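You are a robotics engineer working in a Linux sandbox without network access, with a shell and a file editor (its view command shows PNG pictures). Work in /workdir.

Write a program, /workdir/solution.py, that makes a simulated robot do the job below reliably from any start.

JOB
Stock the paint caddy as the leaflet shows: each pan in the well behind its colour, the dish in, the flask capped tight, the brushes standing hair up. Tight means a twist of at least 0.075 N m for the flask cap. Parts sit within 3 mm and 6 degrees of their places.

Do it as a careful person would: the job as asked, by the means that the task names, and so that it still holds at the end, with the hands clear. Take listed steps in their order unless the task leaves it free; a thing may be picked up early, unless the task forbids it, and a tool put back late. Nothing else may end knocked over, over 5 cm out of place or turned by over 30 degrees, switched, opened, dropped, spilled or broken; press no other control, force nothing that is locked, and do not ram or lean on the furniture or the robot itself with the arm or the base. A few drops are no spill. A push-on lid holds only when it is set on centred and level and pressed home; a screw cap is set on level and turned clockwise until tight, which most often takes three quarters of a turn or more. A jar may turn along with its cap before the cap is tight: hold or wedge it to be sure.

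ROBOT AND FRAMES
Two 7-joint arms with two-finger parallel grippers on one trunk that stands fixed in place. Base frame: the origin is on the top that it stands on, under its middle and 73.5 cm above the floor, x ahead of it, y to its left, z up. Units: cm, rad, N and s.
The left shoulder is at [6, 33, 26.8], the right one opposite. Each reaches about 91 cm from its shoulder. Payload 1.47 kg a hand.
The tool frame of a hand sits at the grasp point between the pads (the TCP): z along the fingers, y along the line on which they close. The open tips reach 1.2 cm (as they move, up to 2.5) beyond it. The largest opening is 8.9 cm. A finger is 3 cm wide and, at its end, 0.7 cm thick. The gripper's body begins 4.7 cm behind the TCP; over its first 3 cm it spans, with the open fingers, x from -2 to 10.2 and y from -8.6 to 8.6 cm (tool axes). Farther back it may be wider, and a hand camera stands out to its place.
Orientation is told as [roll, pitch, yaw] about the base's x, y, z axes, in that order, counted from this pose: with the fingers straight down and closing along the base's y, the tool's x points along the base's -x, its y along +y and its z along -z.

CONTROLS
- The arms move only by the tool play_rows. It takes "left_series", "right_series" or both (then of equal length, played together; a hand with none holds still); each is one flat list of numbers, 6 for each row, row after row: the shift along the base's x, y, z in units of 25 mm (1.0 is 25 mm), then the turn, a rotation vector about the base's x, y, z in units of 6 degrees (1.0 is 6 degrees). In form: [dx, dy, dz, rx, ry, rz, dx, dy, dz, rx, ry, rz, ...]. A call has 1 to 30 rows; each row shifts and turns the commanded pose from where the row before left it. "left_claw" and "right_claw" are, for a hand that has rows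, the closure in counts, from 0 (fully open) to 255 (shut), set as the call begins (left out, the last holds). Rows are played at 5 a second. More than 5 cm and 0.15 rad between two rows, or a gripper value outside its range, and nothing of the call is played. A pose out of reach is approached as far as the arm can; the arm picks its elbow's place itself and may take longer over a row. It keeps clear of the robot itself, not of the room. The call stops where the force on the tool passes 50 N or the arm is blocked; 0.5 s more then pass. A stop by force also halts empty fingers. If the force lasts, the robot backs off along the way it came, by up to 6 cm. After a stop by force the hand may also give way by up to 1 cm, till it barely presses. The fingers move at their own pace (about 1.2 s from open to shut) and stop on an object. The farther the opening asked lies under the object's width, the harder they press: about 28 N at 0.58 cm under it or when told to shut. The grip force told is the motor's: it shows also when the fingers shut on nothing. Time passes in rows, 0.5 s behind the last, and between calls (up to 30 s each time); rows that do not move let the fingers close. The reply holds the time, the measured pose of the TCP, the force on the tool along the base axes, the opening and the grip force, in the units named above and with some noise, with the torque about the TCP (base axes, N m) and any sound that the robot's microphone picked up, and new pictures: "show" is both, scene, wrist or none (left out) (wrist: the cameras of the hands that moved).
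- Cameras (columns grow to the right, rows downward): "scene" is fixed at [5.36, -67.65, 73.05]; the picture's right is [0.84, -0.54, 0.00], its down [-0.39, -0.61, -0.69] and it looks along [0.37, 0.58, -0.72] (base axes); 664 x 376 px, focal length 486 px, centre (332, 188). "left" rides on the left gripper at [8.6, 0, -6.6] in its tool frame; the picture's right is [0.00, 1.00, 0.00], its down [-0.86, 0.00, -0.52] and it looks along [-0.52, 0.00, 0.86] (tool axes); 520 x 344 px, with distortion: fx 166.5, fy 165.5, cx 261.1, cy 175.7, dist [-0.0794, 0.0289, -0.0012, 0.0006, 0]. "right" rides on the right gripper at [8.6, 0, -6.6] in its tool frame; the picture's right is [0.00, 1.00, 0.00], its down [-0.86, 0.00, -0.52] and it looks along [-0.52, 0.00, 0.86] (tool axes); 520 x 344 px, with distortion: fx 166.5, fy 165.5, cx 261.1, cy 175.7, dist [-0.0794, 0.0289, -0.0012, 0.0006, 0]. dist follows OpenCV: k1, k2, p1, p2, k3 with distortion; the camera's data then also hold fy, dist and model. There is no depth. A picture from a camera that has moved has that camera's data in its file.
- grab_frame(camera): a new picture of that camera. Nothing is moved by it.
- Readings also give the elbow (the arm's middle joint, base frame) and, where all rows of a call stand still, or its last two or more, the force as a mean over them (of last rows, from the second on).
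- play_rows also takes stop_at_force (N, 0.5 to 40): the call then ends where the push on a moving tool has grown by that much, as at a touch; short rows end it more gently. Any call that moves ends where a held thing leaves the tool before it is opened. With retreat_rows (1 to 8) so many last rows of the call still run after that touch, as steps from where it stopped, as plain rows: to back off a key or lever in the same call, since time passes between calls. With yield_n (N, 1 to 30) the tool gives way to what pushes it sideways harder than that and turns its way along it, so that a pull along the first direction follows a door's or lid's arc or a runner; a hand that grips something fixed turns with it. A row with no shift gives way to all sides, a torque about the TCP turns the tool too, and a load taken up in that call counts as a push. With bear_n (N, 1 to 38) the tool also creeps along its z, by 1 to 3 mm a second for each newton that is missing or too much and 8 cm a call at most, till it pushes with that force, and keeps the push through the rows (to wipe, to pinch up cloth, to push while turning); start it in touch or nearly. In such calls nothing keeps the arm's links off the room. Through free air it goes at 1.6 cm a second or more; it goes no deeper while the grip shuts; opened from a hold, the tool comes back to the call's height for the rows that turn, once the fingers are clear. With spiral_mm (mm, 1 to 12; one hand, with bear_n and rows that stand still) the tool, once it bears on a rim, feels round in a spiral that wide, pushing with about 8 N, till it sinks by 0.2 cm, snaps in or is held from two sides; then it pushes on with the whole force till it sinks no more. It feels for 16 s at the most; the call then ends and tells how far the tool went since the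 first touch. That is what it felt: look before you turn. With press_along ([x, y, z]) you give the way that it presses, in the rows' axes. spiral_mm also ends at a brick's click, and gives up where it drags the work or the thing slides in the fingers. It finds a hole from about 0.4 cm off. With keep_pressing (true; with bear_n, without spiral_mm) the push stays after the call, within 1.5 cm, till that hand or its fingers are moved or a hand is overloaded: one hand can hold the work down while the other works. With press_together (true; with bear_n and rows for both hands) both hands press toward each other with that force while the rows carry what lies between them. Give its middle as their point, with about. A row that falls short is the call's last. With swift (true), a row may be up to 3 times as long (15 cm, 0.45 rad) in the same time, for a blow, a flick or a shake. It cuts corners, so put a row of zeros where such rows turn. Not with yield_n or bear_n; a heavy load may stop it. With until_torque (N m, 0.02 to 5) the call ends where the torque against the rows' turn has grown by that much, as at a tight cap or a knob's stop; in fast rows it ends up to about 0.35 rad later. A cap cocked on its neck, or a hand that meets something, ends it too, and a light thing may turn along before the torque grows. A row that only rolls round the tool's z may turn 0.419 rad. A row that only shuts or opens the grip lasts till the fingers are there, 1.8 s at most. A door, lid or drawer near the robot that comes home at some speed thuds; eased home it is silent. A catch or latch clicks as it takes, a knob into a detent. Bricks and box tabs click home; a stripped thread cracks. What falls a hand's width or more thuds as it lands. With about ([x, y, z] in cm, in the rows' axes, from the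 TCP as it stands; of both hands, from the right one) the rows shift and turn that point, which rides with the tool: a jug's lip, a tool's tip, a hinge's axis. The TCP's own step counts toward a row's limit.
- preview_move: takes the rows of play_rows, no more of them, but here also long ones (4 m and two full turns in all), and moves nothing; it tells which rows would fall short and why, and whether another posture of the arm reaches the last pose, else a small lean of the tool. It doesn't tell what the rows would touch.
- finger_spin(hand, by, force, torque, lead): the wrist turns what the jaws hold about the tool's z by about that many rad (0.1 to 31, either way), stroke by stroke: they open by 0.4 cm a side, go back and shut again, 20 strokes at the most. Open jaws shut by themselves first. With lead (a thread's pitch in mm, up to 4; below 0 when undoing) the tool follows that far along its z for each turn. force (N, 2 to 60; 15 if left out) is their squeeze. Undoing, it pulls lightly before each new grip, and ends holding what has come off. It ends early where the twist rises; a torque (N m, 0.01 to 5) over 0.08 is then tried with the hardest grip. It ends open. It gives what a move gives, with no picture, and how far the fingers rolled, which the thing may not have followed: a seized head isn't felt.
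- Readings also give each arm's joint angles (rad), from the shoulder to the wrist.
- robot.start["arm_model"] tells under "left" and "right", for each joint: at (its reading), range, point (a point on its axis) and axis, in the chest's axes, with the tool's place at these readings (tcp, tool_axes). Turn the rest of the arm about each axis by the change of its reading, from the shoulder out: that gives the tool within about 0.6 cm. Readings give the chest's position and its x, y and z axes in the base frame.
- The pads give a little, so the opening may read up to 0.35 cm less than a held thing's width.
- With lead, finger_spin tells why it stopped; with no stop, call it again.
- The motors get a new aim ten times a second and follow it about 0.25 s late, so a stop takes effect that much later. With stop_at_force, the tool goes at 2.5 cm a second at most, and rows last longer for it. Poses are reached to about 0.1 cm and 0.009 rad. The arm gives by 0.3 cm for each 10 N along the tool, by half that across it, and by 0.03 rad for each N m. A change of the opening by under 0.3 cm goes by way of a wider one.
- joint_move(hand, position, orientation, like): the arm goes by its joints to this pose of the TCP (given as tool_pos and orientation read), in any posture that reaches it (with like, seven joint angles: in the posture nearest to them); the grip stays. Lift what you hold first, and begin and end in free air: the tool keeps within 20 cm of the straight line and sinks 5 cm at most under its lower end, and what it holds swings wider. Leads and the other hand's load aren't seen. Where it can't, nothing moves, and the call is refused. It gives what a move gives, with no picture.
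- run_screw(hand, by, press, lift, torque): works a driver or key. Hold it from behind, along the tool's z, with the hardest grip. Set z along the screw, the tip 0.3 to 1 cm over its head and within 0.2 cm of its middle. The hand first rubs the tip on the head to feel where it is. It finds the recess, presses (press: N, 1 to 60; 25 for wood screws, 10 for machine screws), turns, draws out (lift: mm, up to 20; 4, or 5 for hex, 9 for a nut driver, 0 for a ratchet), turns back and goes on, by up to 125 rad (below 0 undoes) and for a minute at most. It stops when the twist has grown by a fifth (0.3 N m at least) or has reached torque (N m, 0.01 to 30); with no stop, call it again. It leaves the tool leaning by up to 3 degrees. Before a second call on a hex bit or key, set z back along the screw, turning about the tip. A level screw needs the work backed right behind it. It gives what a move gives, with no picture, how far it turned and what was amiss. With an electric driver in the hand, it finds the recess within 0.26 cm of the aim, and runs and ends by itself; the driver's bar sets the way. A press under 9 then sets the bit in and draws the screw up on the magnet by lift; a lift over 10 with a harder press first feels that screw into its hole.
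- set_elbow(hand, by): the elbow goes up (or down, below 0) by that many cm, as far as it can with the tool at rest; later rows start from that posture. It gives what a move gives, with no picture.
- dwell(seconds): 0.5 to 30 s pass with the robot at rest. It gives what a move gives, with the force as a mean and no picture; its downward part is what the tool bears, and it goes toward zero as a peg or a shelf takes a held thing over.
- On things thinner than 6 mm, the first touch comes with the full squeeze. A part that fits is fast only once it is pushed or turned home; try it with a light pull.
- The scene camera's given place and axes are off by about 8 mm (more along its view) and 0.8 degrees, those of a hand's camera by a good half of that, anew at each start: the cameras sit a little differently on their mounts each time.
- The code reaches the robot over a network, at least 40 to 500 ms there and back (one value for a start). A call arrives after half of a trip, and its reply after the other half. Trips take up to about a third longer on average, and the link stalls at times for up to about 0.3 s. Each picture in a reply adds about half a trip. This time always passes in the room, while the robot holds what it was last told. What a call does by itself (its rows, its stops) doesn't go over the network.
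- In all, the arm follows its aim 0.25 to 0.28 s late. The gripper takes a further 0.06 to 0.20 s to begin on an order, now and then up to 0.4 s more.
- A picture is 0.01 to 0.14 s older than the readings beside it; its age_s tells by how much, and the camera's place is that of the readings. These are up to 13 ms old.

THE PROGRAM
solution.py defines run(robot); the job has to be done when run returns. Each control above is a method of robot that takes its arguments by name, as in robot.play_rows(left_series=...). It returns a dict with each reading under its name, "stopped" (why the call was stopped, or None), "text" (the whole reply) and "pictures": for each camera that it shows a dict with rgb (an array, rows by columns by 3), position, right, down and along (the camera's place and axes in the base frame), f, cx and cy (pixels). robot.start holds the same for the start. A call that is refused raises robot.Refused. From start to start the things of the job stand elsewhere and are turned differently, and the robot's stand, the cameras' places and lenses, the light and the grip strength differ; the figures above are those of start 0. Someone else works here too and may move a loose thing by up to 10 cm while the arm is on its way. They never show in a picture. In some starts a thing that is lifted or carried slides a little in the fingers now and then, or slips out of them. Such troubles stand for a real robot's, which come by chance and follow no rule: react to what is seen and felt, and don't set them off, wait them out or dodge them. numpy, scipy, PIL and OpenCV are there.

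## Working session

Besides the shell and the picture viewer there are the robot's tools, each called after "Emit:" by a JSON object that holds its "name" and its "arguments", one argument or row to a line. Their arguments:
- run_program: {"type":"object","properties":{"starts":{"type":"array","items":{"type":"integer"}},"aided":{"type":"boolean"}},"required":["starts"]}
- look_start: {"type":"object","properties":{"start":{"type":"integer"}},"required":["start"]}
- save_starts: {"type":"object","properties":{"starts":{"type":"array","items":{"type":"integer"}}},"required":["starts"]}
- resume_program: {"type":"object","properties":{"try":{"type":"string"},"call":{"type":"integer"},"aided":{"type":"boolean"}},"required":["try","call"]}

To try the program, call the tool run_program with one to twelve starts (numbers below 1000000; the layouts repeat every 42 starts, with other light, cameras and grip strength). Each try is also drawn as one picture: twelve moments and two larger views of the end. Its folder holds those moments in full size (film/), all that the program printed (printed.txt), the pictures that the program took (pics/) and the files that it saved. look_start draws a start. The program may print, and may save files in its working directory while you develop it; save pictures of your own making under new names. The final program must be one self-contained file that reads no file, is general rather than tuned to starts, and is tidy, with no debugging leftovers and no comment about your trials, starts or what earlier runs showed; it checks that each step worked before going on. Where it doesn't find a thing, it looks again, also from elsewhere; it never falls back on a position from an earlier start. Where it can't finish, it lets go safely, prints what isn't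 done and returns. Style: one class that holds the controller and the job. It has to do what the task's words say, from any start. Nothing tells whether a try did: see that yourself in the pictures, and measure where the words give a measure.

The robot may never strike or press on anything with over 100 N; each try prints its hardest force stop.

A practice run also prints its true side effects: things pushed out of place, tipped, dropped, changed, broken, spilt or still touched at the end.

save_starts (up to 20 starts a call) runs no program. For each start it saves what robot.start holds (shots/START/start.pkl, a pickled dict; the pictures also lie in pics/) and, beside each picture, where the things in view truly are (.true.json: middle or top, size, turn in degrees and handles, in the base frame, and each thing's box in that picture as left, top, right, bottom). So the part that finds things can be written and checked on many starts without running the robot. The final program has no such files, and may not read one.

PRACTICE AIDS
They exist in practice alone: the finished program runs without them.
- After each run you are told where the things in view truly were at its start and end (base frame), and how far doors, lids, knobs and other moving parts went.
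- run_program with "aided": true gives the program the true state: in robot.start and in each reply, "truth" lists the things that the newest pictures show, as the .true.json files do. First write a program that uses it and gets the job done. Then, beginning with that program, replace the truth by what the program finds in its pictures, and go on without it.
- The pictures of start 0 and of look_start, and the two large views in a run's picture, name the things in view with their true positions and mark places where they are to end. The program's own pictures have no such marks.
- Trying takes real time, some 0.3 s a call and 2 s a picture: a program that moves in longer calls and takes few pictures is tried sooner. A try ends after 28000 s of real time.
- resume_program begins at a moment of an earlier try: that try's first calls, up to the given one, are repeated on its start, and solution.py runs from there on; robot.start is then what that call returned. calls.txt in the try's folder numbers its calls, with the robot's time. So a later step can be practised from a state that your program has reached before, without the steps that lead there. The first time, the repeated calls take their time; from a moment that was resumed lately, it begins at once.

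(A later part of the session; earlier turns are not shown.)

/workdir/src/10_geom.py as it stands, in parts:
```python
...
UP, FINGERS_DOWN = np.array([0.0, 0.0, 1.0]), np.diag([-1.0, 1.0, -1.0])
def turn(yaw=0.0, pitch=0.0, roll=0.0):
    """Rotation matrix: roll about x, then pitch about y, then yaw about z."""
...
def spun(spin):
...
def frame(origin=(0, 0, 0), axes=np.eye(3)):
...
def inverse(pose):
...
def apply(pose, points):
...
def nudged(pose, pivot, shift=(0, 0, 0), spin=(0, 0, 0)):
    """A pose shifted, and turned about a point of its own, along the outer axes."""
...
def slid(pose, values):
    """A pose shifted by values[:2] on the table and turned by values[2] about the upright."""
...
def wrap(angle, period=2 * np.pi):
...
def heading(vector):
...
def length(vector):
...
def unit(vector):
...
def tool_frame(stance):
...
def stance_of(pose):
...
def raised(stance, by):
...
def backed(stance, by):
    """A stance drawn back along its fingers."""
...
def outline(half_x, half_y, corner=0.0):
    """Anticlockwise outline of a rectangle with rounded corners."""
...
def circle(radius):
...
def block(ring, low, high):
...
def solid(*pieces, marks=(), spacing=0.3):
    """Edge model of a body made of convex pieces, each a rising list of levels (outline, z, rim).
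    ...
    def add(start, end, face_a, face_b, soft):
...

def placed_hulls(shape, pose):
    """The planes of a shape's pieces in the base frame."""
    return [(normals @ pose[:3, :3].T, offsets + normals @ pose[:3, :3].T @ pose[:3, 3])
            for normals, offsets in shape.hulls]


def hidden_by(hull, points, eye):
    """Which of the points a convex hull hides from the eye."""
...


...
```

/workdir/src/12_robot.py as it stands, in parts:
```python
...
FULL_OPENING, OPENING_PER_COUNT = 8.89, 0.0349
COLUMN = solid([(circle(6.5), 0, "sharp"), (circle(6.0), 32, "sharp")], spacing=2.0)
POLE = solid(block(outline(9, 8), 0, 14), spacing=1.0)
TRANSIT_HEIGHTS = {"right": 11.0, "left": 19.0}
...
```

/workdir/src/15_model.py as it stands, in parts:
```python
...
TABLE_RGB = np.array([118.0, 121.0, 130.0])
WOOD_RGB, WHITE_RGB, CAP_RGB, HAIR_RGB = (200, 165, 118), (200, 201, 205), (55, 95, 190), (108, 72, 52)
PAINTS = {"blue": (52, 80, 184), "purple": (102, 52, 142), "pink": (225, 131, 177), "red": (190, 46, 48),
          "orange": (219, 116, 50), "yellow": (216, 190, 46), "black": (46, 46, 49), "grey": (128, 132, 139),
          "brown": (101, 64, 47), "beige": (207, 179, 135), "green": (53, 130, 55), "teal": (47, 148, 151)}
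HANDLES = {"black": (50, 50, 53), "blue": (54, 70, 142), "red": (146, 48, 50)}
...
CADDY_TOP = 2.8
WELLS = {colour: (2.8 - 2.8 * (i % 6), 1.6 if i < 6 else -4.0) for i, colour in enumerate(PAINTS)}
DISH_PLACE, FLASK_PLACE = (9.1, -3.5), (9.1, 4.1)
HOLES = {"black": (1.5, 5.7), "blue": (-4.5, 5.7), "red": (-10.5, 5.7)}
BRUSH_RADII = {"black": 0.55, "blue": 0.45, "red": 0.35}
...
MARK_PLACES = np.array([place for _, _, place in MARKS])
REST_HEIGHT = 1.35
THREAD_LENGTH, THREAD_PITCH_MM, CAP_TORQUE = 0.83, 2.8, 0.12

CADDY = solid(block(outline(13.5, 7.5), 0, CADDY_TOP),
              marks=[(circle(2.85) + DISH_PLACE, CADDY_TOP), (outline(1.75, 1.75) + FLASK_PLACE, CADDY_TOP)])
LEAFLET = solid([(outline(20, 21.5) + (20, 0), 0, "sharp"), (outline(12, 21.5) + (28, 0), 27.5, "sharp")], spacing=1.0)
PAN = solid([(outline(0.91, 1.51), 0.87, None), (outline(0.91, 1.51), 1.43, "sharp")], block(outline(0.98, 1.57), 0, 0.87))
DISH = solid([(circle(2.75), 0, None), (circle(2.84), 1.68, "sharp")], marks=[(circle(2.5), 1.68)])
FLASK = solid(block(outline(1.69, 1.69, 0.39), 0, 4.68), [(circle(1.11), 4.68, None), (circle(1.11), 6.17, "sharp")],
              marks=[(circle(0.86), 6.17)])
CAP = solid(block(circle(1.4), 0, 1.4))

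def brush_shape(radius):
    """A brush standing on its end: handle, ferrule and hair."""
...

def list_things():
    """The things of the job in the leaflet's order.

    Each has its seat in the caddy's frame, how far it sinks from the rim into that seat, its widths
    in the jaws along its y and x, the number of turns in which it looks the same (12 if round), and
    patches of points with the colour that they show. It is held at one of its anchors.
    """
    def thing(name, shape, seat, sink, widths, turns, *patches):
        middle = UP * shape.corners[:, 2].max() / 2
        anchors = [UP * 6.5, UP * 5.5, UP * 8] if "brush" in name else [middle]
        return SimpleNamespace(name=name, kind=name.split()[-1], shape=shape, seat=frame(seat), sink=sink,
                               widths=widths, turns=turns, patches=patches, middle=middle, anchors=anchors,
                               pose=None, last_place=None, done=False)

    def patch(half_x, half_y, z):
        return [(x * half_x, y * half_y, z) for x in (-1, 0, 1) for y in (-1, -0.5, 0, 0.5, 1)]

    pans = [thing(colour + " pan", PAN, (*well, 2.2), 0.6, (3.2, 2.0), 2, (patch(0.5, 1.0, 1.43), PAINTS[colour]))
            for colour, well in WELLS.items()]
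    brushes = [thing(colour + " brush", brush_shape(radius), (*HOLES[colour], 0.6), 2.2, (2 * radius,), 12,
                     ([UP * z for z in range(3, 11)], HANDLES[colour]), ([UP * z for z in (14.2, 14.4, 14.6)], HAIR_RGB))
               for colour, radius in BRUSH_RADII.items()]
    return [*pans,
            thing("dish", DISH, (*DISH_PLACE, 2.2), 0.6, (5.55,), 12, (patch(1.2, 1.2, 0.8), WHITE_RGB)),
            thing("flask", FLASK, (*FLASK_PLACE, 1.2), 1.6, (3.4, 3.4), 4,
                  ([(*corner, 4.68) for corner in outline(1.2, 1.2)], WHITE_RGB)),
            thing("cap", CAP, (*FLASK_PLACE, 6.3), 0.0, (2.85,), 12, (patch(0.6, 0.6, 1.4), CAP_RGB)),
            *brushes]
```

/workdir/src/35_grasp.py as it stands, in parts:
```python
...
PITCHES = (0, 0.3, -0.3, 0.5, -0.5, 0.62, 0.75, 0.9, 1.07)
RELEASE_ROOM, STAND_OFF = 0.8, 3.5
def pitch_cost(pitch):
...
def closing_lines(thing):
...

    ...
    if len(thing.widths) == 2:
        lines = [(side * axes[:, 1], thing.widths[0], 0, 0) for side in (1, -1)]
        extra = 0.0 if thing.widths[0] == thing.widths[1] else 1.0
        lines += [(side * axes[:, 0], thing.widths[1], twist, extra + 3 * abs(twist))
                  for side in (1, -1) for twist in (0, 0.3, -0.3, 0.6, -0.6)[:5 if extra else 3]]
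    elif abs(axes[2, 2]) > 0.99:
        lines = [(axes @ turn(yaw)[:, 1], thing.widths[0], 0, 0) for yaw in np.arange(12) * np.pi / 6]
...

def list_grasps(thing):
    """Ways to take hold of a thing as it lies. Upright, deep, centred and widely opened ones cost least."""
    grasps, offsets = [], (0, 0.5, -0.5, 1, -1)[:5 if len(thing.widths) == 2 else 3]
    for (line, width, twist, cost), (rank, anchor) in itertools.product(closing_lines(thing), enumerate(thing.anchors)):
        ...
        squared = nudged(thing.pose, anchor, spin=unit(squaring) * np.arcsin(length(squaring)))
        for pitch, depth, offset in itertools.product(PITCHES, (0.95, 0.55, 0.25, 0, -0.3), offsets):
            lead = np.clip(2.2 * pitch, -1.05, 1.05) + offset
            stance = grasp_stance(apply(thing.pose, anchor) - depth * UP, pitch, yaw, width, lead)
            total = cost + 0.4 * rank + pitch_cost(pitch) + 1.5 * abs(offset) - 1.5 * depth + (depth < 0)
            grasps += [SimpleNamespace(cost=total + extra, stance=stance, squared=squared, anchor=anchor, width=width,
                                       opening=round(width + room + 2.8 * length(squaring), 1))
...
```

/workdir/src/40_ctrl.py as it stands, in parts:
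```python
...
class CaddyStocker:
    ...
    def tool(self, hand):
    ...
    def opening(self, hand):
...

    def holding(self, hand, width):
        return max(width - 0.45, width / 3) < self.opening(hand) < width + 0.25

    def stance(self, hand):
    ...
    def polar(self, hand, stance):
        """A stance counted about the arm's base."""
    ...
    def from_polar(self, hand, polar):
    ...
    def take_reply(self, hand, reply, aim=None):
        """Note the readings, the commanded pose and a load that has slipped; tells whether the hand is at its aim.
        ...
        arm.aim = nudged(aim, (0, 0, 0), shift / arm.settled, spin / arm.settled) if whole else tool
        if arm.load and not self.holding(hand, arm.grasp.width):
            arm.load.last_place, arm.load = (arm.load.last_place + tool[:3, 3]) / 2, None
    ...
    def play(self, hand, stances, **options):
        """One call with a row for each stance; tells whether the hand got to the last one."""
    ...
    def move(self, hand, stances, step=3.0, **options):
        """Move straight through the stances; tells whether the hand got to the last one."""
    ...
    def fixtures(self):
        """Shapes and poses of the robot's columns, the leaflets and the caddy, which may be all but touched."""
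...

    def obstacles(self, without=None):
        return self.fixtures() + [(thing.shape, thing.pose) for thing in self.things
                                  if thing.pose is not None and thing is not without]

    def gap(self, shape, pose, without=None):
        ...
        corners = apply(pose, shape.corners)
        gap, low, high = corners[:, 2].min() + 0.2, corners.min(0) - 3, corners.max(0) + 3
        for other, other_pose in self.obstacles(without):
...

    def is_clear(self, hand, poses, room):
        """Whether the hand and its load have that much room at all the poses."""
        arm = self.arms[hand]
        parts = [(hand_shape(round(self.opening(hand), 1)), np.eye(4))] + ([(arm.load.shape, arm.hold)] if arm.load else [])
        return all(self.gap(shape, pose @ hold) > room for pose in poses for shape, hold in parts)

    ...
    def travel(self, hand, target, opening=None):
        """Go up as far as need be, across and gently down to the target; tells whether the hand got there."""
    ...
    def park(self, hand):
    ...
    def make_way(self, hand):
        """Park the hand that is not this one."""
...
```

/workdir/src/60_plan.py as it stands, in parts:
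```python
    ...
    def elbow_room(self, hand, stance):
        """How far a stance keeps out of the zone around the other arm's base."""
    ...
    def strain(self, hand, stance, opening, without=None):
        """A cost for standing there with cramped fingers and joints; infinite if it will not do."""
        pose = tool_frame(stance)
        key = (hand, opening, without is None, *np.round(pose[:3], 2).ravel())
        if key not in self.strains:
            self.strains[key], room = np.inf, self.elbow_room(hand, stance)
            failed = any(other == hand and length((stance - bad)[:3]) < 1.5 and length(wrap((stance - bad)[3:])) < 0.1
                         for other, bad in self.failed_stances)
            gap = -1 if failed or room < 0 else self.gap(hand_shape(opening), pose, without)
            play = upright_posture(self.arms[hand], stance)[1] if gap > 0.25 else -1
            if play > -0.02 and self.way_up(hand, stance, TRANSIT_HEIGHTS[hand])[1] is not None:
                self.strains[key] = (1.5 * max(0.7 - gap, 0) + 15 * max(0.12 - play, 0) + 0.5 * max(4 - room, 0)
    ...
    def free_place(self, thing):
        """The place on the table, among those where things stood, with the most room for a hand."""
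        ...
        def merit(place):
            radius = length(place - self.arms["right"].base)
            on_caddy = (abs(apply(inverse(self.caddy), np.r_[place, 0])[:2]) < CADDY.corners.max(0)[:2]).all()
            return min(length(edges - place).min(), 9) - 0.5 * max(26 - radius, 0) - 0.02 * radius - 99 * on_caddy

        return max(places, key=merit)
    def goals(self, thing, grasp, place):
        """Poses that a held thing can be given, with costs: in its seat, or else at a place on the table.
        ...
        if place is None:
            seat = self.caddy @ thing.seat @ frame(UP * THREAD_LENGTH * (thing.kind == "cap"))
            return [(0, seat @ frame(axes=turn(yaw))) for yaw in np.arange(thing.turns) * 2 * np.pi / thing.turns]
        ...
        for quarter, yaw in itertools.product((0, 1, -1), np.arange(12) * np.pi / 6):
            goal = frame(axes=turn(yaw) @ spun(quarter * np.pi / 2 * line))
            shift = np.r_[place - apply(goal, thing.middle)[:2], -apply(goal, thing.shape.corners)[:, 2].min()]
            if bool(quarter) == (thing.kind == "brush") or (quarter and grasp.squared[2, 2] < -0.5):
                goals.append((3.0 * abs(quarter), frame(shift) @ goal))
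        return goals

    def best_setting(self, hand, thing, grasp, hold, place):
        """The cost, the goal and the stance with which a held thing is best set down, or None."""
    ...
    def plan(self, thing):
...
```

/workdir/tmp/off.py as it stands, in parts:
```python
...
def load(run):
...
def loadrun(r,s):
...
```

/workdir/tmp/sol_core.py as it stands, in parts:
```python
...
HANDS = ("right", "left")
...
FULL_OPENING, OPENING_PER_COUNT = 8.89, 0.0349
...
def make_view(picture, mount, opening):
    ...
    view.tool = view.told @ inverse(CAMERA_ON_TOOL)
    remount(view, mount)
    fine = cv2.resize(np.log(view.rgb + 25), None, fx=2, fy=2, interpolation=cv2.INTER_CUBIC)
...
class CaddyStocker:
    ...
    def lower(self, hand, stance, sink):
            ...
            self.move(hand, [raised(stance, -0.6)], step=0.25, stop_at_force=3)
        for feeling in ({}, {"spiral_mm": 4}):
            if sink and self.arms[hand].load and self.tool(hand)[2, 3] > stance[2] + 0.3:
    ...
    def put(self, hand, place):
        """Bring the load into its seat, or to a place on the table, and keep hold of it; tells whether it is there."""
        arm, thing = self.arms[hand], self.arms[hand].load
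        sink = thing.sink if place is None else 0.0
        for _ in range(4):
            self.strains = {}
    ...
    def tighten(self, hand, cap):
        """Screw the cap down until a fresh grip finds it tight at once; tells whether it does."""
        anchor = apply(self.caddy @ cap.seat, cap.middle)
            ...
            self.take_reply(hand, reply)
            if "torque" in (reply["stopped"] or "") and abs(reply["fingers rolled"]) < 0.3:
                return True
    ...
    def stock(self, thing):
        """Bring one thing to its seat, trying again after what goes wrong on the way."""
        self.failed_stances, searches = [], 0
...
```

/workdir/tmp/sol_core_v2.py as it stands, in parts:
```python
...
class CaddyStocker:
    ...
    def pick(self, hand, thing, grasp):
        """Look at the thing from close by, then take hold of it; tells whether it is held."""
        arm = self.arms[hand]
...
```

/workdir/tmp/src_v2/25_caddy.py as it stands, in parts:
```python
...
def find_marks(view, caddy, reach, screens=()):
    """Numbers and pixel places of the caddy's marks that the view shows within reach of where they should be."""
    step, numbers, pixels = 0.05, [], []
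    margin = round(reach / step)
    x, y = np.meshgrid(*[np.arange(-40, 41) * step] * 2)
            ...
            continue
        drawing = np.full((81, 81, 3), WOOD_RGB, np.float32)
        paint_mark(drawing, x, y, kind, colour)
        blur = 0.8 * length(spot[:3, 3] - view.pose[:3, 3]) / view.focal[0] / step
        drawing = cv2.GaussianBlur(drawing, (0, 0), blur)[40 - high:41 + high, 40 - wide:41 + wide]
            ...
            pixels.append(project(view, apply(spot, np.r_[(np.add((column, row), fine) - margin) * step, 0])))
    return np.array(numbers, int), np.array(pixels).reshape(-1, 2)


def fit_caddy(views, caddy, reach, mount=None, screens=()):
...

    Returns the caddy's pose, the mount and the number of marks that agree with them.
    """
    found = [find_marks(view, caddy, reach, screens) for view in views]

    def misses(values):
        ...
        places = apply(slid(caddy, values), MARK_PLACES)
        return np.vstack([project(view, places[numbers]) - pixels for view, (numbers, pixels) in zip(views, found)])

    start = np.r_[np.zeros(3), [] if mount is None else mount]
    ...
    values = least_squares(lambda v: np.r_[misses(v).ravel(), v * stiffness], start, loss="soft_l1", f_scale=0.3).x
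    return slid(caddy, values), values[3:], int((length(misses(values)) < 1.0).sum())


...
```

```bash
cd /workdir; rm -rf tmp/src_v3; cp -r src tmp/src_v3
python3 - <<'E'
import re
def sub(f,a,b,n=1):
    s=open(f).read(); assert s.count(a)>=1,(f,a); open(f,'w').write(s.replace(a,b) if n==0 else s.replace(a,b,n))
# geometry
sub('src/10_geom.py','''def placed_hulls(shape, pose):''','''def grounded(shape, pose):
    """A pose raised or lowered till the shape rests on the table."""
    return frame(-apply(pose, shape.corners)[:, 2].min() * UP) @ pose


def placed_hulls(shape, pose):''')
# robot
sub('src/12_robot.py','''COLUMN = solid([(circle(6.5), 0, "sharp"), (circle(6.0), 32, "sharp")], spacing=2.0)
''','''# An arm's column, and the wider zone around its foot that the robot keeps its hands out of.
COLUMN = solid([(circle(6.5), 9, "sharp"), (circle(6.5), 32, "sharp")],
               [(circle(7.4), 0, "sharp"), (circle(8.6), 9, "sharp")], spacing=2.0)
''')
# model
sub('src/15_model.py','''THREAD_LENGTH, THREAD_PITCH_MM, CAP_TORQUE = 0.83, 2.8, 0.12
''','''THREAD_LENGTH, THREAD_PITCH_MM, CAP_TORQUE = 0.83, 2.8, 0.12

# How far each kind of thing may be tipped over and the heights of what it may lie on, the usual ones first.
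ON_SIDE, ON_HEAD, WELL_FLOOR, PANS_TOP = np.pi / 2, np.pi, 2.2, 3.63
WAYS_TO_LIE = {"pan": ((0, ON_SIDE, ON_HEAD), (0, WELL_FLOOR, CADDY_TOP, PANS_TOP)),
               "dish": ((0, ON_HEAD), (0, WELL_FLOOR, CADDY_TOP, PANS_TOP)),
               "flask": ((0, ON_SIDE), (0, WELL_FLOOR, CADDY_TOP, PANS_TOP)),
               "cap": ((0, ON_SIDE, ON_HEAD), (0, CADDY_TOP, PANS_TOP, 7.0)),
               "brush": ((ON_SIDE,), (REST_HEIGHT, 0, CADDY_TOP, PANS_TOP))}
''')
sub('src/15_model.py','''REST_HEIGHT = 1.35
THREAD''','''THREAD''')
sub('src/15_model.py','''ON_SIDE, ON_HEAD, WELL_FLOOR, PANS_TOP = np.pi / 2, np.pi, 2.2, 3.63''','''ON_SIDE, ON_HEAD = np.pi / 2, np.pi
BRUSH_REST, WELL_FLOOR, PANS_TOP, FLASK_NECK = 1.35, 2.2, 3.63, 7.0''')
sub('src/15_model.py','PANS_TOP, 7.0))','PANS_TOP, FLASK_NECK))')
sub('src/15_model.py','(REST_HEIGHT, 0,','(BRUSH_REST, 0,')
s=open('src/15_model.py').read()
s=s[:s.index('def list_things')]+'''def list_things():
    """The things of the job in the leaflet's order.

    Each has its seat in the caddy's frame, how far it sinks from the rim into that seat, its widths
    in the jaws along its y and x, the number of turns in which it looks the same (12 if round), and
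    patches of points with the colour that they show from above (1), below (-1) or anywhere (0).
    It is held at one of its anchors.
    """
    def thing(name, shape, seat, sink, widths, turns, *patches):
        middle = UP * shape.corners[:, 2].max() / 2
        anchors = [UP * 6.5, UP * 5.5, UP * 8] if "brush" in name else [middle]
        return SimpleNamespace(name=name, kind=name.split()[-1], shape=shape, seat=frame(seat), sink=sink,
                               widths=widths, turns=turns, patches=patches, middle=middle, anchors=anchors,
                               pose=None, last_place=None, done=False)

    def patch(half_x, half_y, z):
        return [(x * half_x, y * half_y, z) for x in (-1, 0, 1) for y in (-1, -0.5, 0, 0.5, 1)]

    pans = [thing(colour + " pan", PAN, (*well, WELL_FLOOR), 0.6, (3.2, 2.0), 2,
                  (patch(0.5, 1.0, 1.43), PAINTS[colour], 1), (patch(0.5, 1.0, 0), WHITE_RGB, -1))
            for colour, well in WELLS.items()]
    brushes = [thing(colour + " brush", brush_shape(radius), (*HOLES[colour], 0.6), 2.2, (2 * radius,), 12,
                     (np.outer(range(3, 11), UP), HANDLES[colour], 0), (np.outer((14.2, 14.4, 14.6), UP), HAIR_RGB, 0))
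               for colour, radius in BRUSH_RADII.items()]
    return [*pans,
            thing("dish", DISH, (*DISH_PLACE, WELL_FLOOR), 0.6, (5.55,), 12, (patch(1.2, 1.2, 0.8), WHITE_RGB, 0)),
            thing("flask", FLASK, (*FLASK_PLACE, 1.2), 1.6, (3.4, 3.4), 4,
                  ([(*corner, 4.68) for corner in outline(1.2, 1.2)], WHITE_RGB, 0)),
            thing("cap", CAP, (*FLASK_PLACE, 6.3), 0.0, (2.85,), 12, (patch(0.6, 0.6, 1.4), CAP_RGB, 0)),
            *brushes]


def misfit(thing, pose, other_pose):
    """About how far a thing's corners go between two poses, whichever of its like sides is in front."""
    ends = np.outer((0, 2), thing.middle)
    twist = wrap(heading((inverse(pose) @ other_pose)[:, 0]), 2 * np.pi / thing.turns) * (thing.turns < 12)
    return length(apply(pose, ends) - apply(other_pose, ends)).max() + 1.5 * abs(twist)
'''
open('src/15_model.py','w').write(s)

# caddy marks
sub('src/25_caddy.py','''    """Numbers and pixel places of the caddy's marks that the view shows within reach of where they should be."""
    step, numbers, pixels = 0.05, [], []
''','''    """Numbers and pixel places of the caddy's marks found within reach of their places, and how many should show."""
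    step, numbers, pixels, expected = 0.05, [], [], 0
''')
sub('src/25_caddy.py','''        drawing = np.full((81, 81, 3), WOOD_RGB, np.float32)
        paint_mark(drawing, x, y, kind, colour)
''','''        drawing, expected = np.full((81, 81, 3), WOOD_RGB, np.float32), expected + 1
        paint_mark(drawing, x, y, kind, colour)
''')
sub('src/25_caddy.py','np.array(pixels).reshape(-1, 2)\n','np.array(pixels).reshape(-1, 2), expected\n')
sub('src/25_caddy.py','''    Returns the caddy's pose, the mount and the number of marks that agree with them.
    """
    found = [find_marks(view, caddy, reach, screens) for view in views]
''','''    Returns the caddy's pose, the mount, the number of marks that agree with them and the number that should show.
    """
    numbers, pixels, expected = zip(*(find_marks(view, caddy, reach, screens) for view in views))
''')
sub('src/25_caddy.py','''        return np.vstack([project(view, places[numbers]) - pixels for view, (numbers, pixels) in zip(views, found)])
''','''        return np.vstack([project(view, places[found]) for view, found in zip(views, numbers)]) - np.vstack(pixels)
''')
sub('src/25_caddy.py','''    return slid(caddy, values), values[3:], int((length(misses(values)) < 1.0).sum())
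''','''    agreeing = int((length(misses(values)) < 1.0).sum())
    return slid(caddy, values), None if mount is None else values[3:], agreeing, sum(expected)
''')
E
cat > src/30_search.py <<'E'


# ---------------------------------------------------------------- searching the table

MAP_STEP, DIRECTIONS = 0.15, 12


def map_grid(middle=(31, -19), half_x=31, half_y=59):
    """Points of a map of the table, in rows along x."""
    x, y = np.meshgrid(np.arange(-half_x, half_x, MAP_STEP), np.arange(-half_y, half_y, MAP_STEP))
    return np.dstack([x + middle[0], y + middle[1], 0 * x])


def edge_maps(views, grid):
    """For each of the directions, how well the views agree on an edge at each point of a level grid."""
    angles = np.arange(DIRECTIONS)[:, None, None] * np.pi / DIRECTIONS
    total, weights = np.zeros((DIRECTIONS, *grid.shape[:2]), np.float32), np.full(grid.shape[:2], 0.15, np.float32)
    for view in views:
        pixels = np.float32(project(view, grid))
        shown = sample(view.free, pixels) > 0.9
        per_y, per_x = (slope[shown] for slope in np.gradient(pixels, axis=(0, 1)))
        weight = np.minimum(abs(per_x[:, 0] * per_y[:, 1] - per_x[:, 1] * per_y[:, 0]), 1.5)
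        weight *= unit(view.pose[:3, 3] - grid[shown])[:, 2] ** 2
        tangents = np.float32(np.cos(angles)) * per_x + np.float32(np.sin(angles)) * per_y
        normals = unit(tangents)[..., ::-1] * np.float32([1, -1])
        total[:, shown] += weight * edge_match(view, pixels[shown], normals)
        weights[shown] += weight
    return total / weights


def outline_peaks(maps, ring, yaws, allowed):
    """The cells at which an outline lies best on the edge maps, the best first, each with the outline's yaw."""
    flat, margin = solid(block(ring, 0, 0.1)), int(length(ring).max() / MAP_STEP) + 2
    points, sides = (values[flat.points[:, 2] == 0, :2] for values in (flat.points, flat.along))
    padded, (rows, columns) = np.pad(maps, ((0, 0), (margin, margin), (margin, margin))), allowed.shape
    best, best_yaw = np.zeros((2, rows, columns), np.float32)
    for yaw in yaws:
        cells = np.round(points @ turn(yaw)[:2, :2].T / MAP_STEP).astype(int) + margin
        directions = np.round((heading(sides.T) + yaw) * DIRECTIONS / np.pi).astype(int) % DIRECTIONS
        score = sum(padded[k, i:i + rows, j:j + columns] for k, (j, i) in zip(directions, cells)) / len(points)
        best_yaw[score > best], best = yaw, np.maximum(best, score * allowed)
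    peaks = np.argwhere((best == cv2.dilate(best, np.ones((13, 13)))) & (best > 0.12))
    return [(cell, float(best_yaw[cell])) for cell in sorted(map(tuple, peaks), key=lambda cell: -best[cell])]


E
sed -n '/^def find_leaflets/,/^def colour_traits/p' tmp/src_v3/30_search.py >> src/30_search.py
cat >> src/30_search.py <<'E'
    return np.r_[tint(rgb) - tint(table), 0.6 * np.log((np.mean(rgb) + 12) / (np.mean(table) + 12))]


def colour_miss(views, thing, pose, screens=()):
    """How far the colours at a pose are from the thing's own, which glare may have washed out."""
    misses = []
    for points, colour, side in thing.patches:
        seen, points = [], apply(pose, points)
        for view in views:
            shown, facing = in_sight(view, points, screens), unit(view.pose[:3, 3] - points[0]) @ pose[:3, 2]
            if shown.mean() > 0.3 and (side == 0 or side * facing > 0.3):
                seen.append(colour_traits(np.median(sample(view.rgb, project(view, points[shown])), 0), view.table))
        options = [colour_traits(np.add(colour, glare), TABLE_RGB + glare / 2) for glare in (-15, 0, 15, 35)]
        if seen:
            misses.append(length(np.median(seen, 0) - options).min())
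    return np.mean(misses) if misses else 9.0


E
sed -n '/^def refine/,/^def candidates/p' tmp/src_v3/30_search.py | head -n -1 >> src/30_search.py
cat >> src/30_search.py <<'E'
def fit_tilt(views, thing, pose, screens):
    """The pose of a thing that lies aslant, if that suits the views much better than the level pose."""
    shifts = 0.15 * np.array(list(itertools.product(range(-2, 3), range(-2, 3), range(-4, 5))))
    level_axes, aslant = [axis for axis in pose[:3, :3].T if abs(axis[2]) < 0.5], pose
    for axis in level_axes * 2:
        poses = [nudged(aslant, thing.middle, spin=angle * axis) for angle in (0, *np.linspace(-0.4, 0.4, 17))]
        aslant = scan_shape(views, thing.shape, poses, shifts, screens, toll=0.02)
    aslant = refine(views, thing, aslant, screens, rise=0.3, lean=0.05)
    gain = shape_score(views, thing.shape, aslant, screens) - shape_score(views, thing.shape, pose, screens)
    return aslant if gain > 0.08 and aslant[2, 3] > -0.3 else pose


def rough_poses(views, thing, tilt, grid, allowed, count):
    """Poses at which the outline of a thing that is tipped over by tilt shows on a level grid, with their views."""
    body, on_side = thing.shape.piece_corners[0], tilt == ON_SIDE
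    lying = grounded(thing.shape, frame(axes=turn(0, tilt)) @ frame(-(body.min(0) + body.max(0)) / 2))
    (ring, height), span, half = thing.shape.top, 2 * np.pi / thing.turns, np.ptp(body, axis=0) / 2
    if on_side:
        ring, height, span = outline(half[2], half[1]), lying[2, 3] + half[0] * (thing.turns < 12), np.pi
    yaws = np.arange(0, span, 0.25 / length(ring).max() if span > 1 else 1)
    for cell, yaw in outline_peaks(edge_maps(views, grid + height * UP), ring, yaws, allowed)[:count]:
        near = nearest_views(views, grid[cell])
        for flip in (0, np.pi)[:1 + on_side] if len(near) > 1 else ():
            pose = frame(grid[cell], turn(yaw + flip)) @ lying
            slides = np.arange(-half[2] / 2, half[2] / 2, 0.15)[:, None] * pose[:3, 2]
            yield (scan_shape(near, thing.shape, [pose], slides) if on_side else pose), near


def identify(views, things, rests, screens, centre):
    """Which of the things, all of one shape, the views show: pairs of a thing and its pose.

    Each rest is a way to lie: a tilt, a grid, its allowed points and a toll for being unlikely.
    Far from the centre of the work a match has to be better.
    """
    sort, found = things[0], []
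    for tilt, grid, allowed, toll in rests:
        for pose, near in rough_poses(views, sort, tilt, grid, allowed, 20 if sort.kind in ("pan", "brush") else 5):
            if min(colour_miss(near, thing, pose, screens) for thing in things) < 0.7:
                pose = refine(near, sort, pose, screens, rise=0.3 if tilt == ON_SIDE else 1e-3)
                remoteness = max(length(pose[:2, 3] - centre[:2]) - 40, 0)
                found.append((pose, near, toll + 0.01 * remoteness - shape_score(near, sort.shape, pose, screens)))
    middles = np.array([apply(pose, sort.middle)[:2] for pose, _, _ in found])
    costs, poses = np.zeros((len(things), len(found) + len(things))), {}
    for (i, thing), (middle, (pose, near, cost)) in itertools.product(enumerate(things), zip(middles, found)):
        cell, cost = (i, np.argmax(length(middles - middle) < 1)), cost + 0.7 * colour_miss(near, thing, pose, screens)
        if cost < costs[cell]:
            costs[cell], poses[cell] = cost, pose
    return [(things[i], poses[i, j]) for i, j in zip(*linear_sum_assignment(costs)) if (i, j) in poses]
E
cd tmp; python3 - <<'E'
from v import *
import collections
C=collections.Counter()
for s in ('43','47','54','57','67','74'):
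    L,d=loadrun('016',s)
    for n,k,o in L[1:]:
        if o.get('stopped'): C[(n,''.join(ch for ch in o['stopped'] if not ch.isdigit()))]+=1
for k,v in C.items(): print(v,k)
E
```

```text
82 ('play_rows', "stopped in row  (right hand): the force on the tool changed by as much as was asked; the commanded pose now lies on the row's line, as far along as the tool got")
8 ('play_rows', 'stopped in row  (right hand): it sank and bears again, or is held from two sides; the commanded pose is now the measured one')
9 ('finger_spin', 'the twist at the wrist rose to the torque asked for')
17 ('play_rows', "stopped in row  (left hand): the force on the tool changed by as much as was asked; the commanded pose now lies on the row's line, as far along as the tool got")
2 ('play_rows', 'stopped in row  (left hand): it sank and bears again, or is held from two sides; the commanded pose is now the measured one')
1 ('play_rows', 'stopped in row  (right hand): the held thing left the tool; the commanded pose is now the measured one')
```

```bash
cd /workdir
python3 - <<'E'
def sub(f,a,b):
    s=open(f).read(); assert s.count(a)==1,(f,a,s.count(a)); open(f,'w').write(s.replace(a,b))
f='src/35_grasp.py'
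sub(f,'''        lines = [(side * axes[:, 1], thing.widths[0], 0, 0) for side in (1, -1)]
        extra = 0.0 if thing.widths[0] == thing.widths[1] else 1.0
        lines += [(side * axes[:, 0], thing.widths[1], twist, extra + 3 * abs(twist))
                  for side in (1, -1) for twist in (0, 0.3, -0.3, 0.6, -0.6)[:5 if extra else 3]]
''','''        oblong, twists = thing.widths[0] > thing.widths[1], (0, 0.3, -0.3, 0.6, -0.6, 0.9, -0.9)
        lines = [(side * axes[:, 1], thing.widths[0], twist, 8 * abs(twist))
                 for side in (1, -1) for twist in twists[:3]]
        lines += [(side * axes[:, 0], thing.widths[1], twist, oblong + 3 * abs(twist))
                  for side in (1, -1) for twist in twists[:7 if oblong else 3]]
''')
sub(f,'''(0, 0.5, -0.5, 1, -1)[:5 if len(thing.widths) == 2 else 3]''','''(0, 0.5, -0.5, 1, -1, 1.5, -1.5)[:7 if thing.kind == "pan" else 3]''')
sub(f,'''        for pitch, depth, offset in itertools.product(PITCHES, (0.95, 0.55, 0.25, 0, -0.3), offsets):
            lead = np.clip(2.2 * pitch, -1.05, 1.05) + offset
            stance = grasp_stance(apply(thing.pose, anchor) - depth * UP, pitch, yaw, width, lead)
            total = cost + 0.4 * rank + pitch_cost(pitch) + 1.5 * abs(offset) - 1.5 * depth + (depth < 0)
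''','''        point = apply(thing.pose, anchor)
        depths = [depth for depth in (0.95, 0.55, 0.25, 0, -0.3) if depth < point[2]]
        for pitch, depth, offset in itertools.product(PITCHES, depths, offsets):
            lead = np.clip(2.2 * pitch, -1.05, 1.05) + offset
            stance = grasp_stance(point - depth * UP, pitch, yaw, width, lead)
            total = cost + 0.4 * rank + pitch_cost(pitch) + 1.5 * abs(offset) - 1.5 * depth + (depth < 0)
''')
f='src/40_ctrl.py'
sub(f,'''    def holding(self, hand, width):
        return max(width - 0.45, width / 3) < self.opening(hand) < width + 0.25
''','''    def holds(self, hand, thing):
        """Whether the jaws stand about as far apart as the thing is wide, one way or another."""
        return max(min(thing.widths) - 0.45, min(thing.widths) / 3) < self.opening(hand) < length(thing.widths) + 0.25
''')
sub(f,'''        if arm.load and not self.holding(hand, arm.grasp.width):''','''        if arm.load and not self.holds(hand, arm.load):''')
sub(f,'''    def obstacles(self, without=None):
        return self.fixtures() + [(thing.shape, thing.pose) for thing in self.things
                                  if thing.pose is not None and thing is not without]
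''','''    def missing(self):
        """The things that are neither at a known place nor in a hand."""
        return [thing for thing in self.things
                if thing.pose is None and all(thing is not arm.load for arm in self.arms.values())]

    def obstacles(self, without=None):
        """Shapes and poses of all that is in the way; a brush that was lost from sight may stand in its hole."""
        known = [(thing.shape, thing.pose) for thing in self.things if thing.pose is not None and thing is not without]
        return self.fixtures() + known + [(thing.shape, self.seat(thing)) for thing in self.missing()
                                          if thing.kind == "brush" and thing.last_place is not None]
''')
sub(f,'''            (normals''' if 0 else '''        gap, low, high = corners[:, 2].min() + 0.2''','''        gap, low, high = corners[:, 2].min() + 0.2''')
E
cat > src/50_see.py <<'E'

    # ------------------------------------------------------------ seeing

    def look(self, hand):
        picture = self.robot.grab_frame(camera=hand)["pictures"][hand]
        return make_view(picture, self.arms[hand].mount, self.opening(hand))

    def look_from(self, hand, polars):
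        """Views from these stances, or from higher up and nearer to the arm where there is no room."""
        self.make_way(hand)
        arm, views = self.arms[hand], []
        for radius, bearing, z, pitch, yaw in polars:
            for step in np.arange(0, 16, 2):
                stance = self.from_polar(hand, (max(radius - step, min(radius, 30)), bearing, z + step, pitch, yaw))
                if self.elbow_room(hand, stance) > 3 and self.is_clear(hand, [tool_frame(stance)], 2, FULL_OPENING):
                    break
            self.travel(hand, stance, None if arm.load else FULL_OPENING)
            views.append(self.look(hand))
        return views

    def look_around(self, hand, point):
        """Views of a point from four sides, at two slants; away from the caddy the hand keeps its transit height."""
        radius, bearing = self.polar(hand, np.r_[point[:3], 0, 0])[:2]
        polars = []
        for outward, across, z, pitch, yaw in ROUND_VIEWS:
            reach = np.clip(radius + outward, 28, 52)
            height = z if self.on_caddy(point) else max(z, TRANSIT_HEIGHTS[hand])
            polars.append((reach, bearing + across / reach, height, pitch, yaw))
        return self.look_from(hand, polars)

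    def screens(self, without=None):
        """The hulls of the caddy and of the things, which may hide one another."""
        return placed_hulls(CADDY, self.caddy) + [
            hull for thing in self.things if thing.pose is not None and thing is not without
            for hull in placed_hulls(thing.shape, thing.pose)]

    def seat(self, thing):
        return self.caddy @ thing.seat

    def on_caddy(self, points):
        return (abs(apply(inverse(self.caddy), points)[..., :2]) < CADDY.corners.max(0)[:2]).all(-1)

    def note(self, thing, pose):
        """Take down where a thing is, or with None that this is not known, and whether it is done."""
        thing.pose, thing.done = pose, False
        if pose is not None:
            thing.last_place = apply(pose, thing.middle)
            thing.done = misfit(thing, pose, self.seat(thing)) < 0.5 and (thing.kind != "cap" or self.cap_is_tight)

    def move_caddy(self, pose):
        """Take down a new pose of the caddy and of all that is on it."""
        riders = [thing for thing in self.things if thing.pose is not None and self.on_caddy(thing.last_place)]
        change, self.caddy = pose @ inverse(self.caddy), pose
        for thing in riders:
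            self.note(thing, change @ thing.pose)

    def find_caddy(self, hand, calibrate=False):
        """Fit the caddy, and if asked the hand's camera, to the caddy's marks; returns the views, if they agree."""
        arm, place = self.arms[hand], self.caddy[:3, 3]
        for attempt in range(4):
            views = self.look_around(hand, place)
            for anew in (False, True):
                caddy, mount = spot_caddy(views) if anew else self.caddy, np.zeros(6) if calibrate else None
                for reach in (1.3, 0.6, 0.3):
                    caddy, mount, agreeing, expected = fit_caddy(views, caddy, reach, mount, self.screens()[1:] * 0)
                if agreeing >= max(24 if calibrate else 10, expected / 2):
                    self.move_caddy(caddy)
                    arm.mount = mount if calibrate else arm.mount
                    return views
            place = spot_caddy(views + (self.look_from(hand, SURVEYS[hand]) if attempt else []))[:3, 3]
        return []

    def track_caddy(self, views, load=()):
        """Follow the caddy by its marks; tells whether it is still about where it was."""
        screens = [*self.screens(), *load]
        for reach in (0.4, 1.2):
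            caddy, _, agreeing, expected = fit_caddy(views, self.caddy, reach, screens=screens)
            if agreeing >= max(3, expected / 2):
                self.move_caddy(caddy)
                return True
        return expected < 6 and shape_score(views, CADDY, self.caddy, screens[1:]) > 0.25

    def find_things(self, views, grid, anyhow):
        """Place those of the missing things that the views show over a grid, lying as usual or else anyhow."""
        for _, group in itertools.groupby(self.missing(), lambda thing: id(thing.shape)):
            group, rests = list(group), []
            tilts, floors = (ways[:None if anyhow else 1] for ways in WAYS_TO_LIE[group[0].kind])
            for floor in floors:
                allowed = self.on_caddy(grid) == (floor >= WELL_FLOOR)
                for hull in (hull for shape, pose in self.obstacles() for hull in placed_hulls(shape, pose)):
                    allowed[allowed] = outside(hull, grid[allowed] + (floor + 0.5) * UP)
                rests += [(tilt, grid + floor * UP, allowed, 0.17 + 0.08 * anyhow + 0.05 * (tilt != tilts[0]))
                          for tilt in tilts if allowed.any()]
            for thing, pose in identify(views, group, rests, self.screens(), self.caddy[:3, 3]):
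                near = nearest_views(views, apply(pose, thing.middle))
                self.note(thing, fit_tilt(near, thing, pose, self.screens()) if anyhow else pose)

    def survey(self):
        """Find the caddy, calibrate both cameras on it and find the rest; tells whether the caddy was found."""
        views = self.look_from("right", SURVEYS["right"])
        self.caddy = spot_caddy(views)
        close = self.find_caddy("right", calibrate=True)
        if not close:
            return False
        for view in views:
            remount(view, self.arms["right"].mount)
        views += close
        self.leaflets = find_leaflets(views)
        close = self.find_caddy("left", calibrate=True)
        if close:
            views += close + self.look_from("left", SURVEYS["left"])
            self.leaflets = find_leaflets(views)
        self.find_things(views, map_grid(), anyhow=False)
        self.bare_places = [thing.last_place[:2] for thing in self.things
                            if thing.pose is not None and thing.kind != "brush"]
        return True

    def find_again(self, views, thing):
        """The thing's pose in views from close by, or None if it is not about where it should be."""
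        screens, steps = self.screens(thing), np.arange(-0.6, 0.7, 0.1)
        shifts = np.array([(x, y, 0) for x in steps for y in steps])
        pose = refine(views, thing, scan_shape(views, thing.shape, [thing.pose], shifts, screens, toll=0.05), screens)
        shown = shape_score(views, thing.shape, pose, screens) > 0.2 and colour_miss(views, thing, pose, screens) < 0.5
        return pose if shown else None

    def shows_seated(self, views, thing):
        """Whether the views show a thing sitting in its seat; a brush may lean a little in its hole."""
        screens, seat = self.screens(thing), self.seat(thing)
        if thing.kind == "brush":
            leans = np.linspace(-0.08, 0.08, 17)
            poses = [nudged(seat, UP, spin=(x, y, 0)) for x in leans for y in leans]
            pose = scan_shape(views, thing.shape, [seat, *poses], np.zeros((1, 3)), screens)
        else:
            pose = refine(views, thing, seat, screens, rise=0.15, lean=0.05)
        return (shape_score(views, thing.shape, pose, screens) > 0.3 and colour_miss(views, thing, pose, screens) < 0.6
                and (thing.kind == "brush" or misfit(thing, pose, seat) < 0.4))

    def review(self, spot=None):
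        """Look around a spot, or over the whole table, and take down anew where the caddy and the things there are."""
        hand = "right" if spot is not None and spot[1] < 5 else "left"
        if spot is None:
            views = self.look_from("right", SURVEYS["right"]) + self.look_from("left", SURVEYS["left"])
        else:
            views = self.look_around(hand, spot)
        if not self.track_caddy(views):
            views += self.find_caddy(hand)
        for thing in self.things:
            if spot is not None and thing.pose is not None and length((thing.last_place - spot)[:2]) < 14:
                near = nearest_views(views, thing.last_place)
                if len(near) > 1:
                    self.note(thing, None if thing.done else self.find_again(near, thing))
            if thing.pose is None and self.shows_seated(views, thing):
                self.note(thing, self.seat(thing))
        self.find_things(views, map_grid() if spot is None else map_grid(spot, 17, 17), anyhow=True)

    def search(self, thing):
        """Look for a thing where it was last, on the caddy, over the whole table and round about, till it is found."""
        last = self.caddy[:3, 3] if thing.last_place is None else thing.last_place
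        round_about = [last + turn(yaw) @ (10, 10, 0) for yaw in np.arange(4) * np.pi / 2]
        for spot in (last, self.caddy[:3, 3], None, *round_about):
            if thing.pose is None:
                self.review(spot)
E
python3 - <<'E'
def sub(f,a,b):
    s=open(f).read(); assert s.count(a)==1,(f,a,s.count(a)); open(f,'w').write(s.replace(a,b))
sub('src/50_see.py',', mount, self.screens()[1:] * 0)',', mount)')
sub('src/10_geom.py','''def hidden_by(hull, points, eye):''','''def outside(hull, points):
    normals, offsets = hull
    return (points @ normals.T > offsets).any(1)


def hidden_by(hull, points, eye):''')
sub('src/40_ctrl.py','''    def is_clear(self, hand, poses, room):
        """Whether the hand and its load have that much room at all the poses."""
        arm = self.arms[hand]
        parts = [(hand_shape(round(self.opening(hand), 1)), np.eye(4))] + ([(arm.load.shape, arm.hold)] if arm.load else [])
''','''    def is_clear(self, hand, poses, room, opening=None):
        """Whether the hand and its load have that much room at all the poses."""
        arm = self.arms[hand]
        parts = [(hand_shape(round(opening or self.opening(hand), 1)), np.eye(4))]
        parts += [(arm.load.shape, arm.hold)] if arm.load else []
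''')
f='src/60_plan.py'
sub(f,'''        """A cost for standing there with cramped fingers and joints; infinite if it will not do."""
        pose = tool_frame(stance)
''','''        """A cost for standing there with cramped fingers and joints; infinite if it will not do.

        A hand that has its load already makes do with less room than was planned for.
        """
        pose = tool_frame(stance)
        least_gap, least_play = (0.1, -0.05) if self.arms[hand].load else (0.25, -0.02)
''')
sub(f,'''if gap > 0.25 else -1
            if play > -0.02 and''','''if gap > least_gap else -1
            if play > least_play and''')
sub(f,'''            on_caddy = (abs(apply(inverse(self.caddy), np.r_[place, 0])[:2]) < CADDY.corners.max(0)[:2]).all()
            return min(length(edges - place).min(), 9) - 0.5 * max(26 - radius, 0) - 0.02 * radius - 99 * on_caddy
''','''            room = -99 if self.on_caddy(np.r_[place, 0]) else min(length(edges - place).min(), 9)
            return room - 0.5 * max(26 - radius, 0) - 0.02 * radius
''')
sub(f,'seat = self.caddy @ thing.seat @ frame(','seat = self.seat(thing) @ frame(')
sub(f,'''            goal = frame(axes=turn(yaw) @ spun(quarter * np.pi / 2 * line))
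            shift = np.r_[place - apply(goal, thing.middle)[:2], -apply(goal, thing.shape.corners)[:, 2].min()]
            if bool(quarter) == (thing.kind == "brush") or (quarter and grasp.squared[2, 2] < -0.5):
                goals.append((3.0 * abs(quarter), frame(shift) @ goal))
''','''            goal = frame((*place, 0), turn(yaw) @ spun(quarter * ON_SIDE * line)) @ frame(-thing.middle)
            if bool(quarter) == (thing.kind == "brush") or (quarter and grasp.squared[2, 2] < -0.5):
                goals.append((3.0 * abs(quarter), grounded(thing.shape, goal)))
''')
E
cat > src/70_handle.py <<'E'

    # ------------------------------------------------------------ handling

    def back_off(self, hand):
        self.move(hand, [backed(self.stance(hand), STAND_OFF)])

    def pick(self, hand, thing, grasp):
        """Look at the thing from close by, then take hold of it; tells whether it is held."""
        arm, planned = self.arms[hand], thing.pose
        self.make_way(hand)
        if not self.travel(hand, backed(grasp.stance, STAND_OFF), grasp.opening):
            self.failed_stances.append((hand, grasp.stance))
            return False
        self.note(thing, self.find_again([self.look(hand)], thing))
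        if thing.pose is None:
            return False
        stance = stance_of(thing.pose @ inverse(planned) @ tool_frame(grasp.stance))
        self.move(hand, [backed(stance, STAND_OFF - 1), stance], stop_at_force=6)
        there = length(self.tool(hand)[:3, 3] - stance[:3]) < (0.3 if self.readings["stopped"] else 0.6)
        if there:
            self.grip(hand, 0)
        if not there or not self.holds(hand, thing):
            self.failed_stances.append((hand, grasp.stance))
            self.grip(hand, grasp.opening)
            self.back_off(hand)
            return False
        if thing.kind == "cap" and thing.last_place[2] > thing.seat[2, 3]:
            self.take_reply(hand, self.robot.finger_spin(hand=hand, by=-30.0, lead=-THREAD_PITCH_MM))
            stance, self.cap_is_tight = self.stance(hand), False
        short = apply(inverse(self.tool(hand)), stance[:3]) * (1, 0, 1)
        hold = frame(short) @ inverse(tool_frame(grasp.stance)) @ grasp.squared
        arm.hold = fit_hold(self.look(hand), thing, hold, grasp.anchor, sideways=True)
        arm.load, arm.grasp, thing.pose = thing, grasp, None
        return True

    def lower(self, hand, stance, sink, feel):
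        """Lower the load to a stance through a rim that is sink above it; tells whether it bears there.

        Where it stops short it is pressed, and if asked felt for in a spiral.
        """
        arm = self.arms[hand]
        self.move(hand, [raised(stance, sink + 0.5)], stop_at_force=10)
        if not arm.load or self.move(hand, [raised(stance, -0.8)], step=0.25, stop_at_force=3):
            return False
        for options in ({}, {"spiral_mm": 4})[:1 + feel]:
            if sink and arm.load and self.tool(hand)[2, 3] > stance[2] + 0.3:
                self.play(hand, [self.stance(hand)] * round(2 + 4 * sink), bear_n=8, press_along=[0, 0, -1], **options)
        return bool(arm.load) and self.tool(hand)[2, 3] < stance[2] + max(0.4, sink / 2)

    def put(self, hand, place):
        """Bring the load into its seat, or to a place on the table, and keep hold of it; tells whether it is there.

        After two misses the aim goes round the seat in small steps.
        """
        arm, thing = self.arms[hand], self.arms[hand].load
        sink = thing.sink if place is None else 0.0
        for attempt in range(8):
            self.strains = {}
            setting = arm.load and self.best_setting(hand, thing, arm.grasp, arm.hold, place)
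            if not setting:
                return False
            _, goal, stance = setting
            goal, hover = inverse(self.caddy) @ goal, raised(stance, sink + 1.5)
            change = hover - self.stance(hand)
            near = length(change[:2]) < 1.5 and length(wrap(change[3:])) < 0.2
            if not (self.move(hand, [hover]) if near else self.travel(hand, hover)):
                self.failed_stances += [(hand, stance)] if arm.load else []
                continue
            view = self.look(hand)
            arm.hold = fit_hold(view, thing, arm.hold, arm.grasp.anchor, sideways=False)
            if place is None and not self.track_caddy([view], placed_hulls(thing.shape, view.tool @ arm.hold)):
                self.find_caddy(hand)
                continue
            aim = frame(turn(2.4 * attempt)[:, 0] * 0.2 * (attempt > 1)) @ self.caddy @ goal @ inverse(arm.hold)
            if self.lower(hand, stance_of(aim), sink, feel=attempt > 0 and thing.kind != "brush"):
                return True
            self.move(hand, [raised(self.stance(hand), hover[2] - self.stance(hand)[2])])
        return False

    def let_go(self, hand):
        """Ease the jaws, so that a brush settles between them, then open them."""
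        arm = self.arms[hand]
        thing, arm.load, width = arm.load, None, max(arm.grasp.width, self.opening(hand))
        if thing.kind == "brush":
            self.grip(hand, self.opening(hand) + 0.32)
        self.grip(hand, width + RELEASE_ROOM)

    def set_aside(self, hand):
        """Put the load on a free place, or else lower it where it is, and let go."""
        arm, thing = self.arms[hand], self.arms[hand].load
        staged = self.put(hand, self.free_place(thing))
        if arm.load and not staged:
            self.move(hand, [raised(self.stance(hand), -self.stance(hand)[2])], stop_at_force=3)
        if arm.load:
            self.note(thing, grounded(thing.shape, self.tool(hand) @ arm.hold) if staged else None)
            self.let_go(hand)
            self.back_off(hand)

    def tighten(self, hand, cap):
        """Screw the cap down until a fresh grip finds it tight at once; tells whether it does."""
        anchor = apply(self.seat(cap), cap.middle)
        grip = grasp_stance(anchor + (THREAD_LENGTH - 0.4) * UP, 0, self.stance(hand)[4], cap.widths[0], 0)
        self.move(hand, [grip], stop_at_force=5)
        for _ in range(4):
            reply = self.robot.finger_spin(hand=hand, by=24.0, torque=CAP_TORQUE, lead=THREAD_PITCH_MM)
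            self.take_reply(hand, reply)
            if "torque" in (reply["stopped"] or "") and abs(reply["fingers rolled"]) < 0.3:
                return True
        return False

    def deliver(self, hand, direct):
        """Put the load in its seat and check it there; set it aside if it is to be or has to be grasped anew."""
        arm, thing = self.arms[hand], self.arms[hand].load
        square = -0.45 < self.opening(hand) - arm.grasp.width < 0.25
        if direct and square and self.put(hand, None):
            self.let_go(hand)
            if thing.kind == "cap":
                self.cap_is_tight = self.tighten(hand, thing)
            self.note(thing, self.seat(thing))
            self.back_off(hand)
            views = [self.look(hand)]
            if not (self.track_caddy(views) and self.shows_seated(views, thing) and thing.done):
                self.review(thing.last_place)
        elif arm.load:
            self.set_aside(hand)

    def stock(self, thing):
        """Bring one thing to its seat, trying again after what goes wrong on the way."""
        self.failed_stances = []
        for _ in range(12):
            if thing.pose is None:
                self.search(thing)
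            way = None if thing.done or thing.pose is None else self.plan(thing)
            if way is None:
                return
            hand, grasp, place = way
            if self.pick(hand, thing, grasp):
                self.deliver(hand, direct=place is None)
            elif thing.pose is not None:
                self.review(thing.last_place)

    def stock_all(self):
        """Go through the leaflet's steps and inspect the caddy; what is amiss then gets a second round."""
        flask = next(thing for thing in self.things if thing.kind == "flask")
        for _ in range(2):
            for thing in self.missing():
                self.search(thing)
            for kind, step in itertools.groupby(self.things, lambda thing: thing.kind):
                for thing in list(step) * 2 if kind != "cap" or flask.done else ():
                    self.stock(thing)
            self.review(self.caddy[:3, 3])
            if all(thing.done for thing in self.things):
                return

    def work(self):
        try:
            if self.survey():
                self.stock_all()
        except self.robot.Refused as refusal:
            print(f"The robot refused a move: {refusal}")
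        for hand in HANDS:
            if self.arms[hand].load:
                self.set_aside(hand)
            self.park(hand)
        for thing in self.things:
            if not thing.done:
                print(f"Not done: the {thing.name} is not {'screwed tight' if thing.kind == 'cap' else 'in its place'}.")
E
./build.sh; cat tmp/p1.py
```

```text
from off import *
import time
class FR:
    Refused=Exception
def make(s):
    r=FR(); r.start=pickle.load(open(f'/workdir/shots/{s}/start.pkl','rb')); c=CaddyStocker(r); T=truth(s)
    cad=T['paint caddy']; c.caddy=frame((*cad['centre'][:2],0),turn(np.radians(cad['yaw'])))
    c.leaflets=[frame((max(cad['centre'][0]+27,max(v['centre'][0] for v in T.values())+5),cad['centre'][1],0))]
    for t in c.things:
        k=[v for n,v in T.items() if n.endswith(t.name.replace(' pan',' paint pan'))]
        if not k: continue
        k=k[0]
        if t.kind=='brush': t.pose=frame(k['centre'],turn(np.radians(k['yaw']),np.pi/2))@frame((0,0,-8)); t.k=k
        else: t.pose=frame((*k['centre'][:2],0),turn(np.radians(k['yaw']))); c.bare_places.append(t.pose[:2,3])
    return c
if __name__=='__main__':
    c=make(7)
    for t in c.things: print(t.name,None if t.pose is None else (t.pose[:3,3],t.pose[:3,2]))
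    print(list(truth(7)))
```

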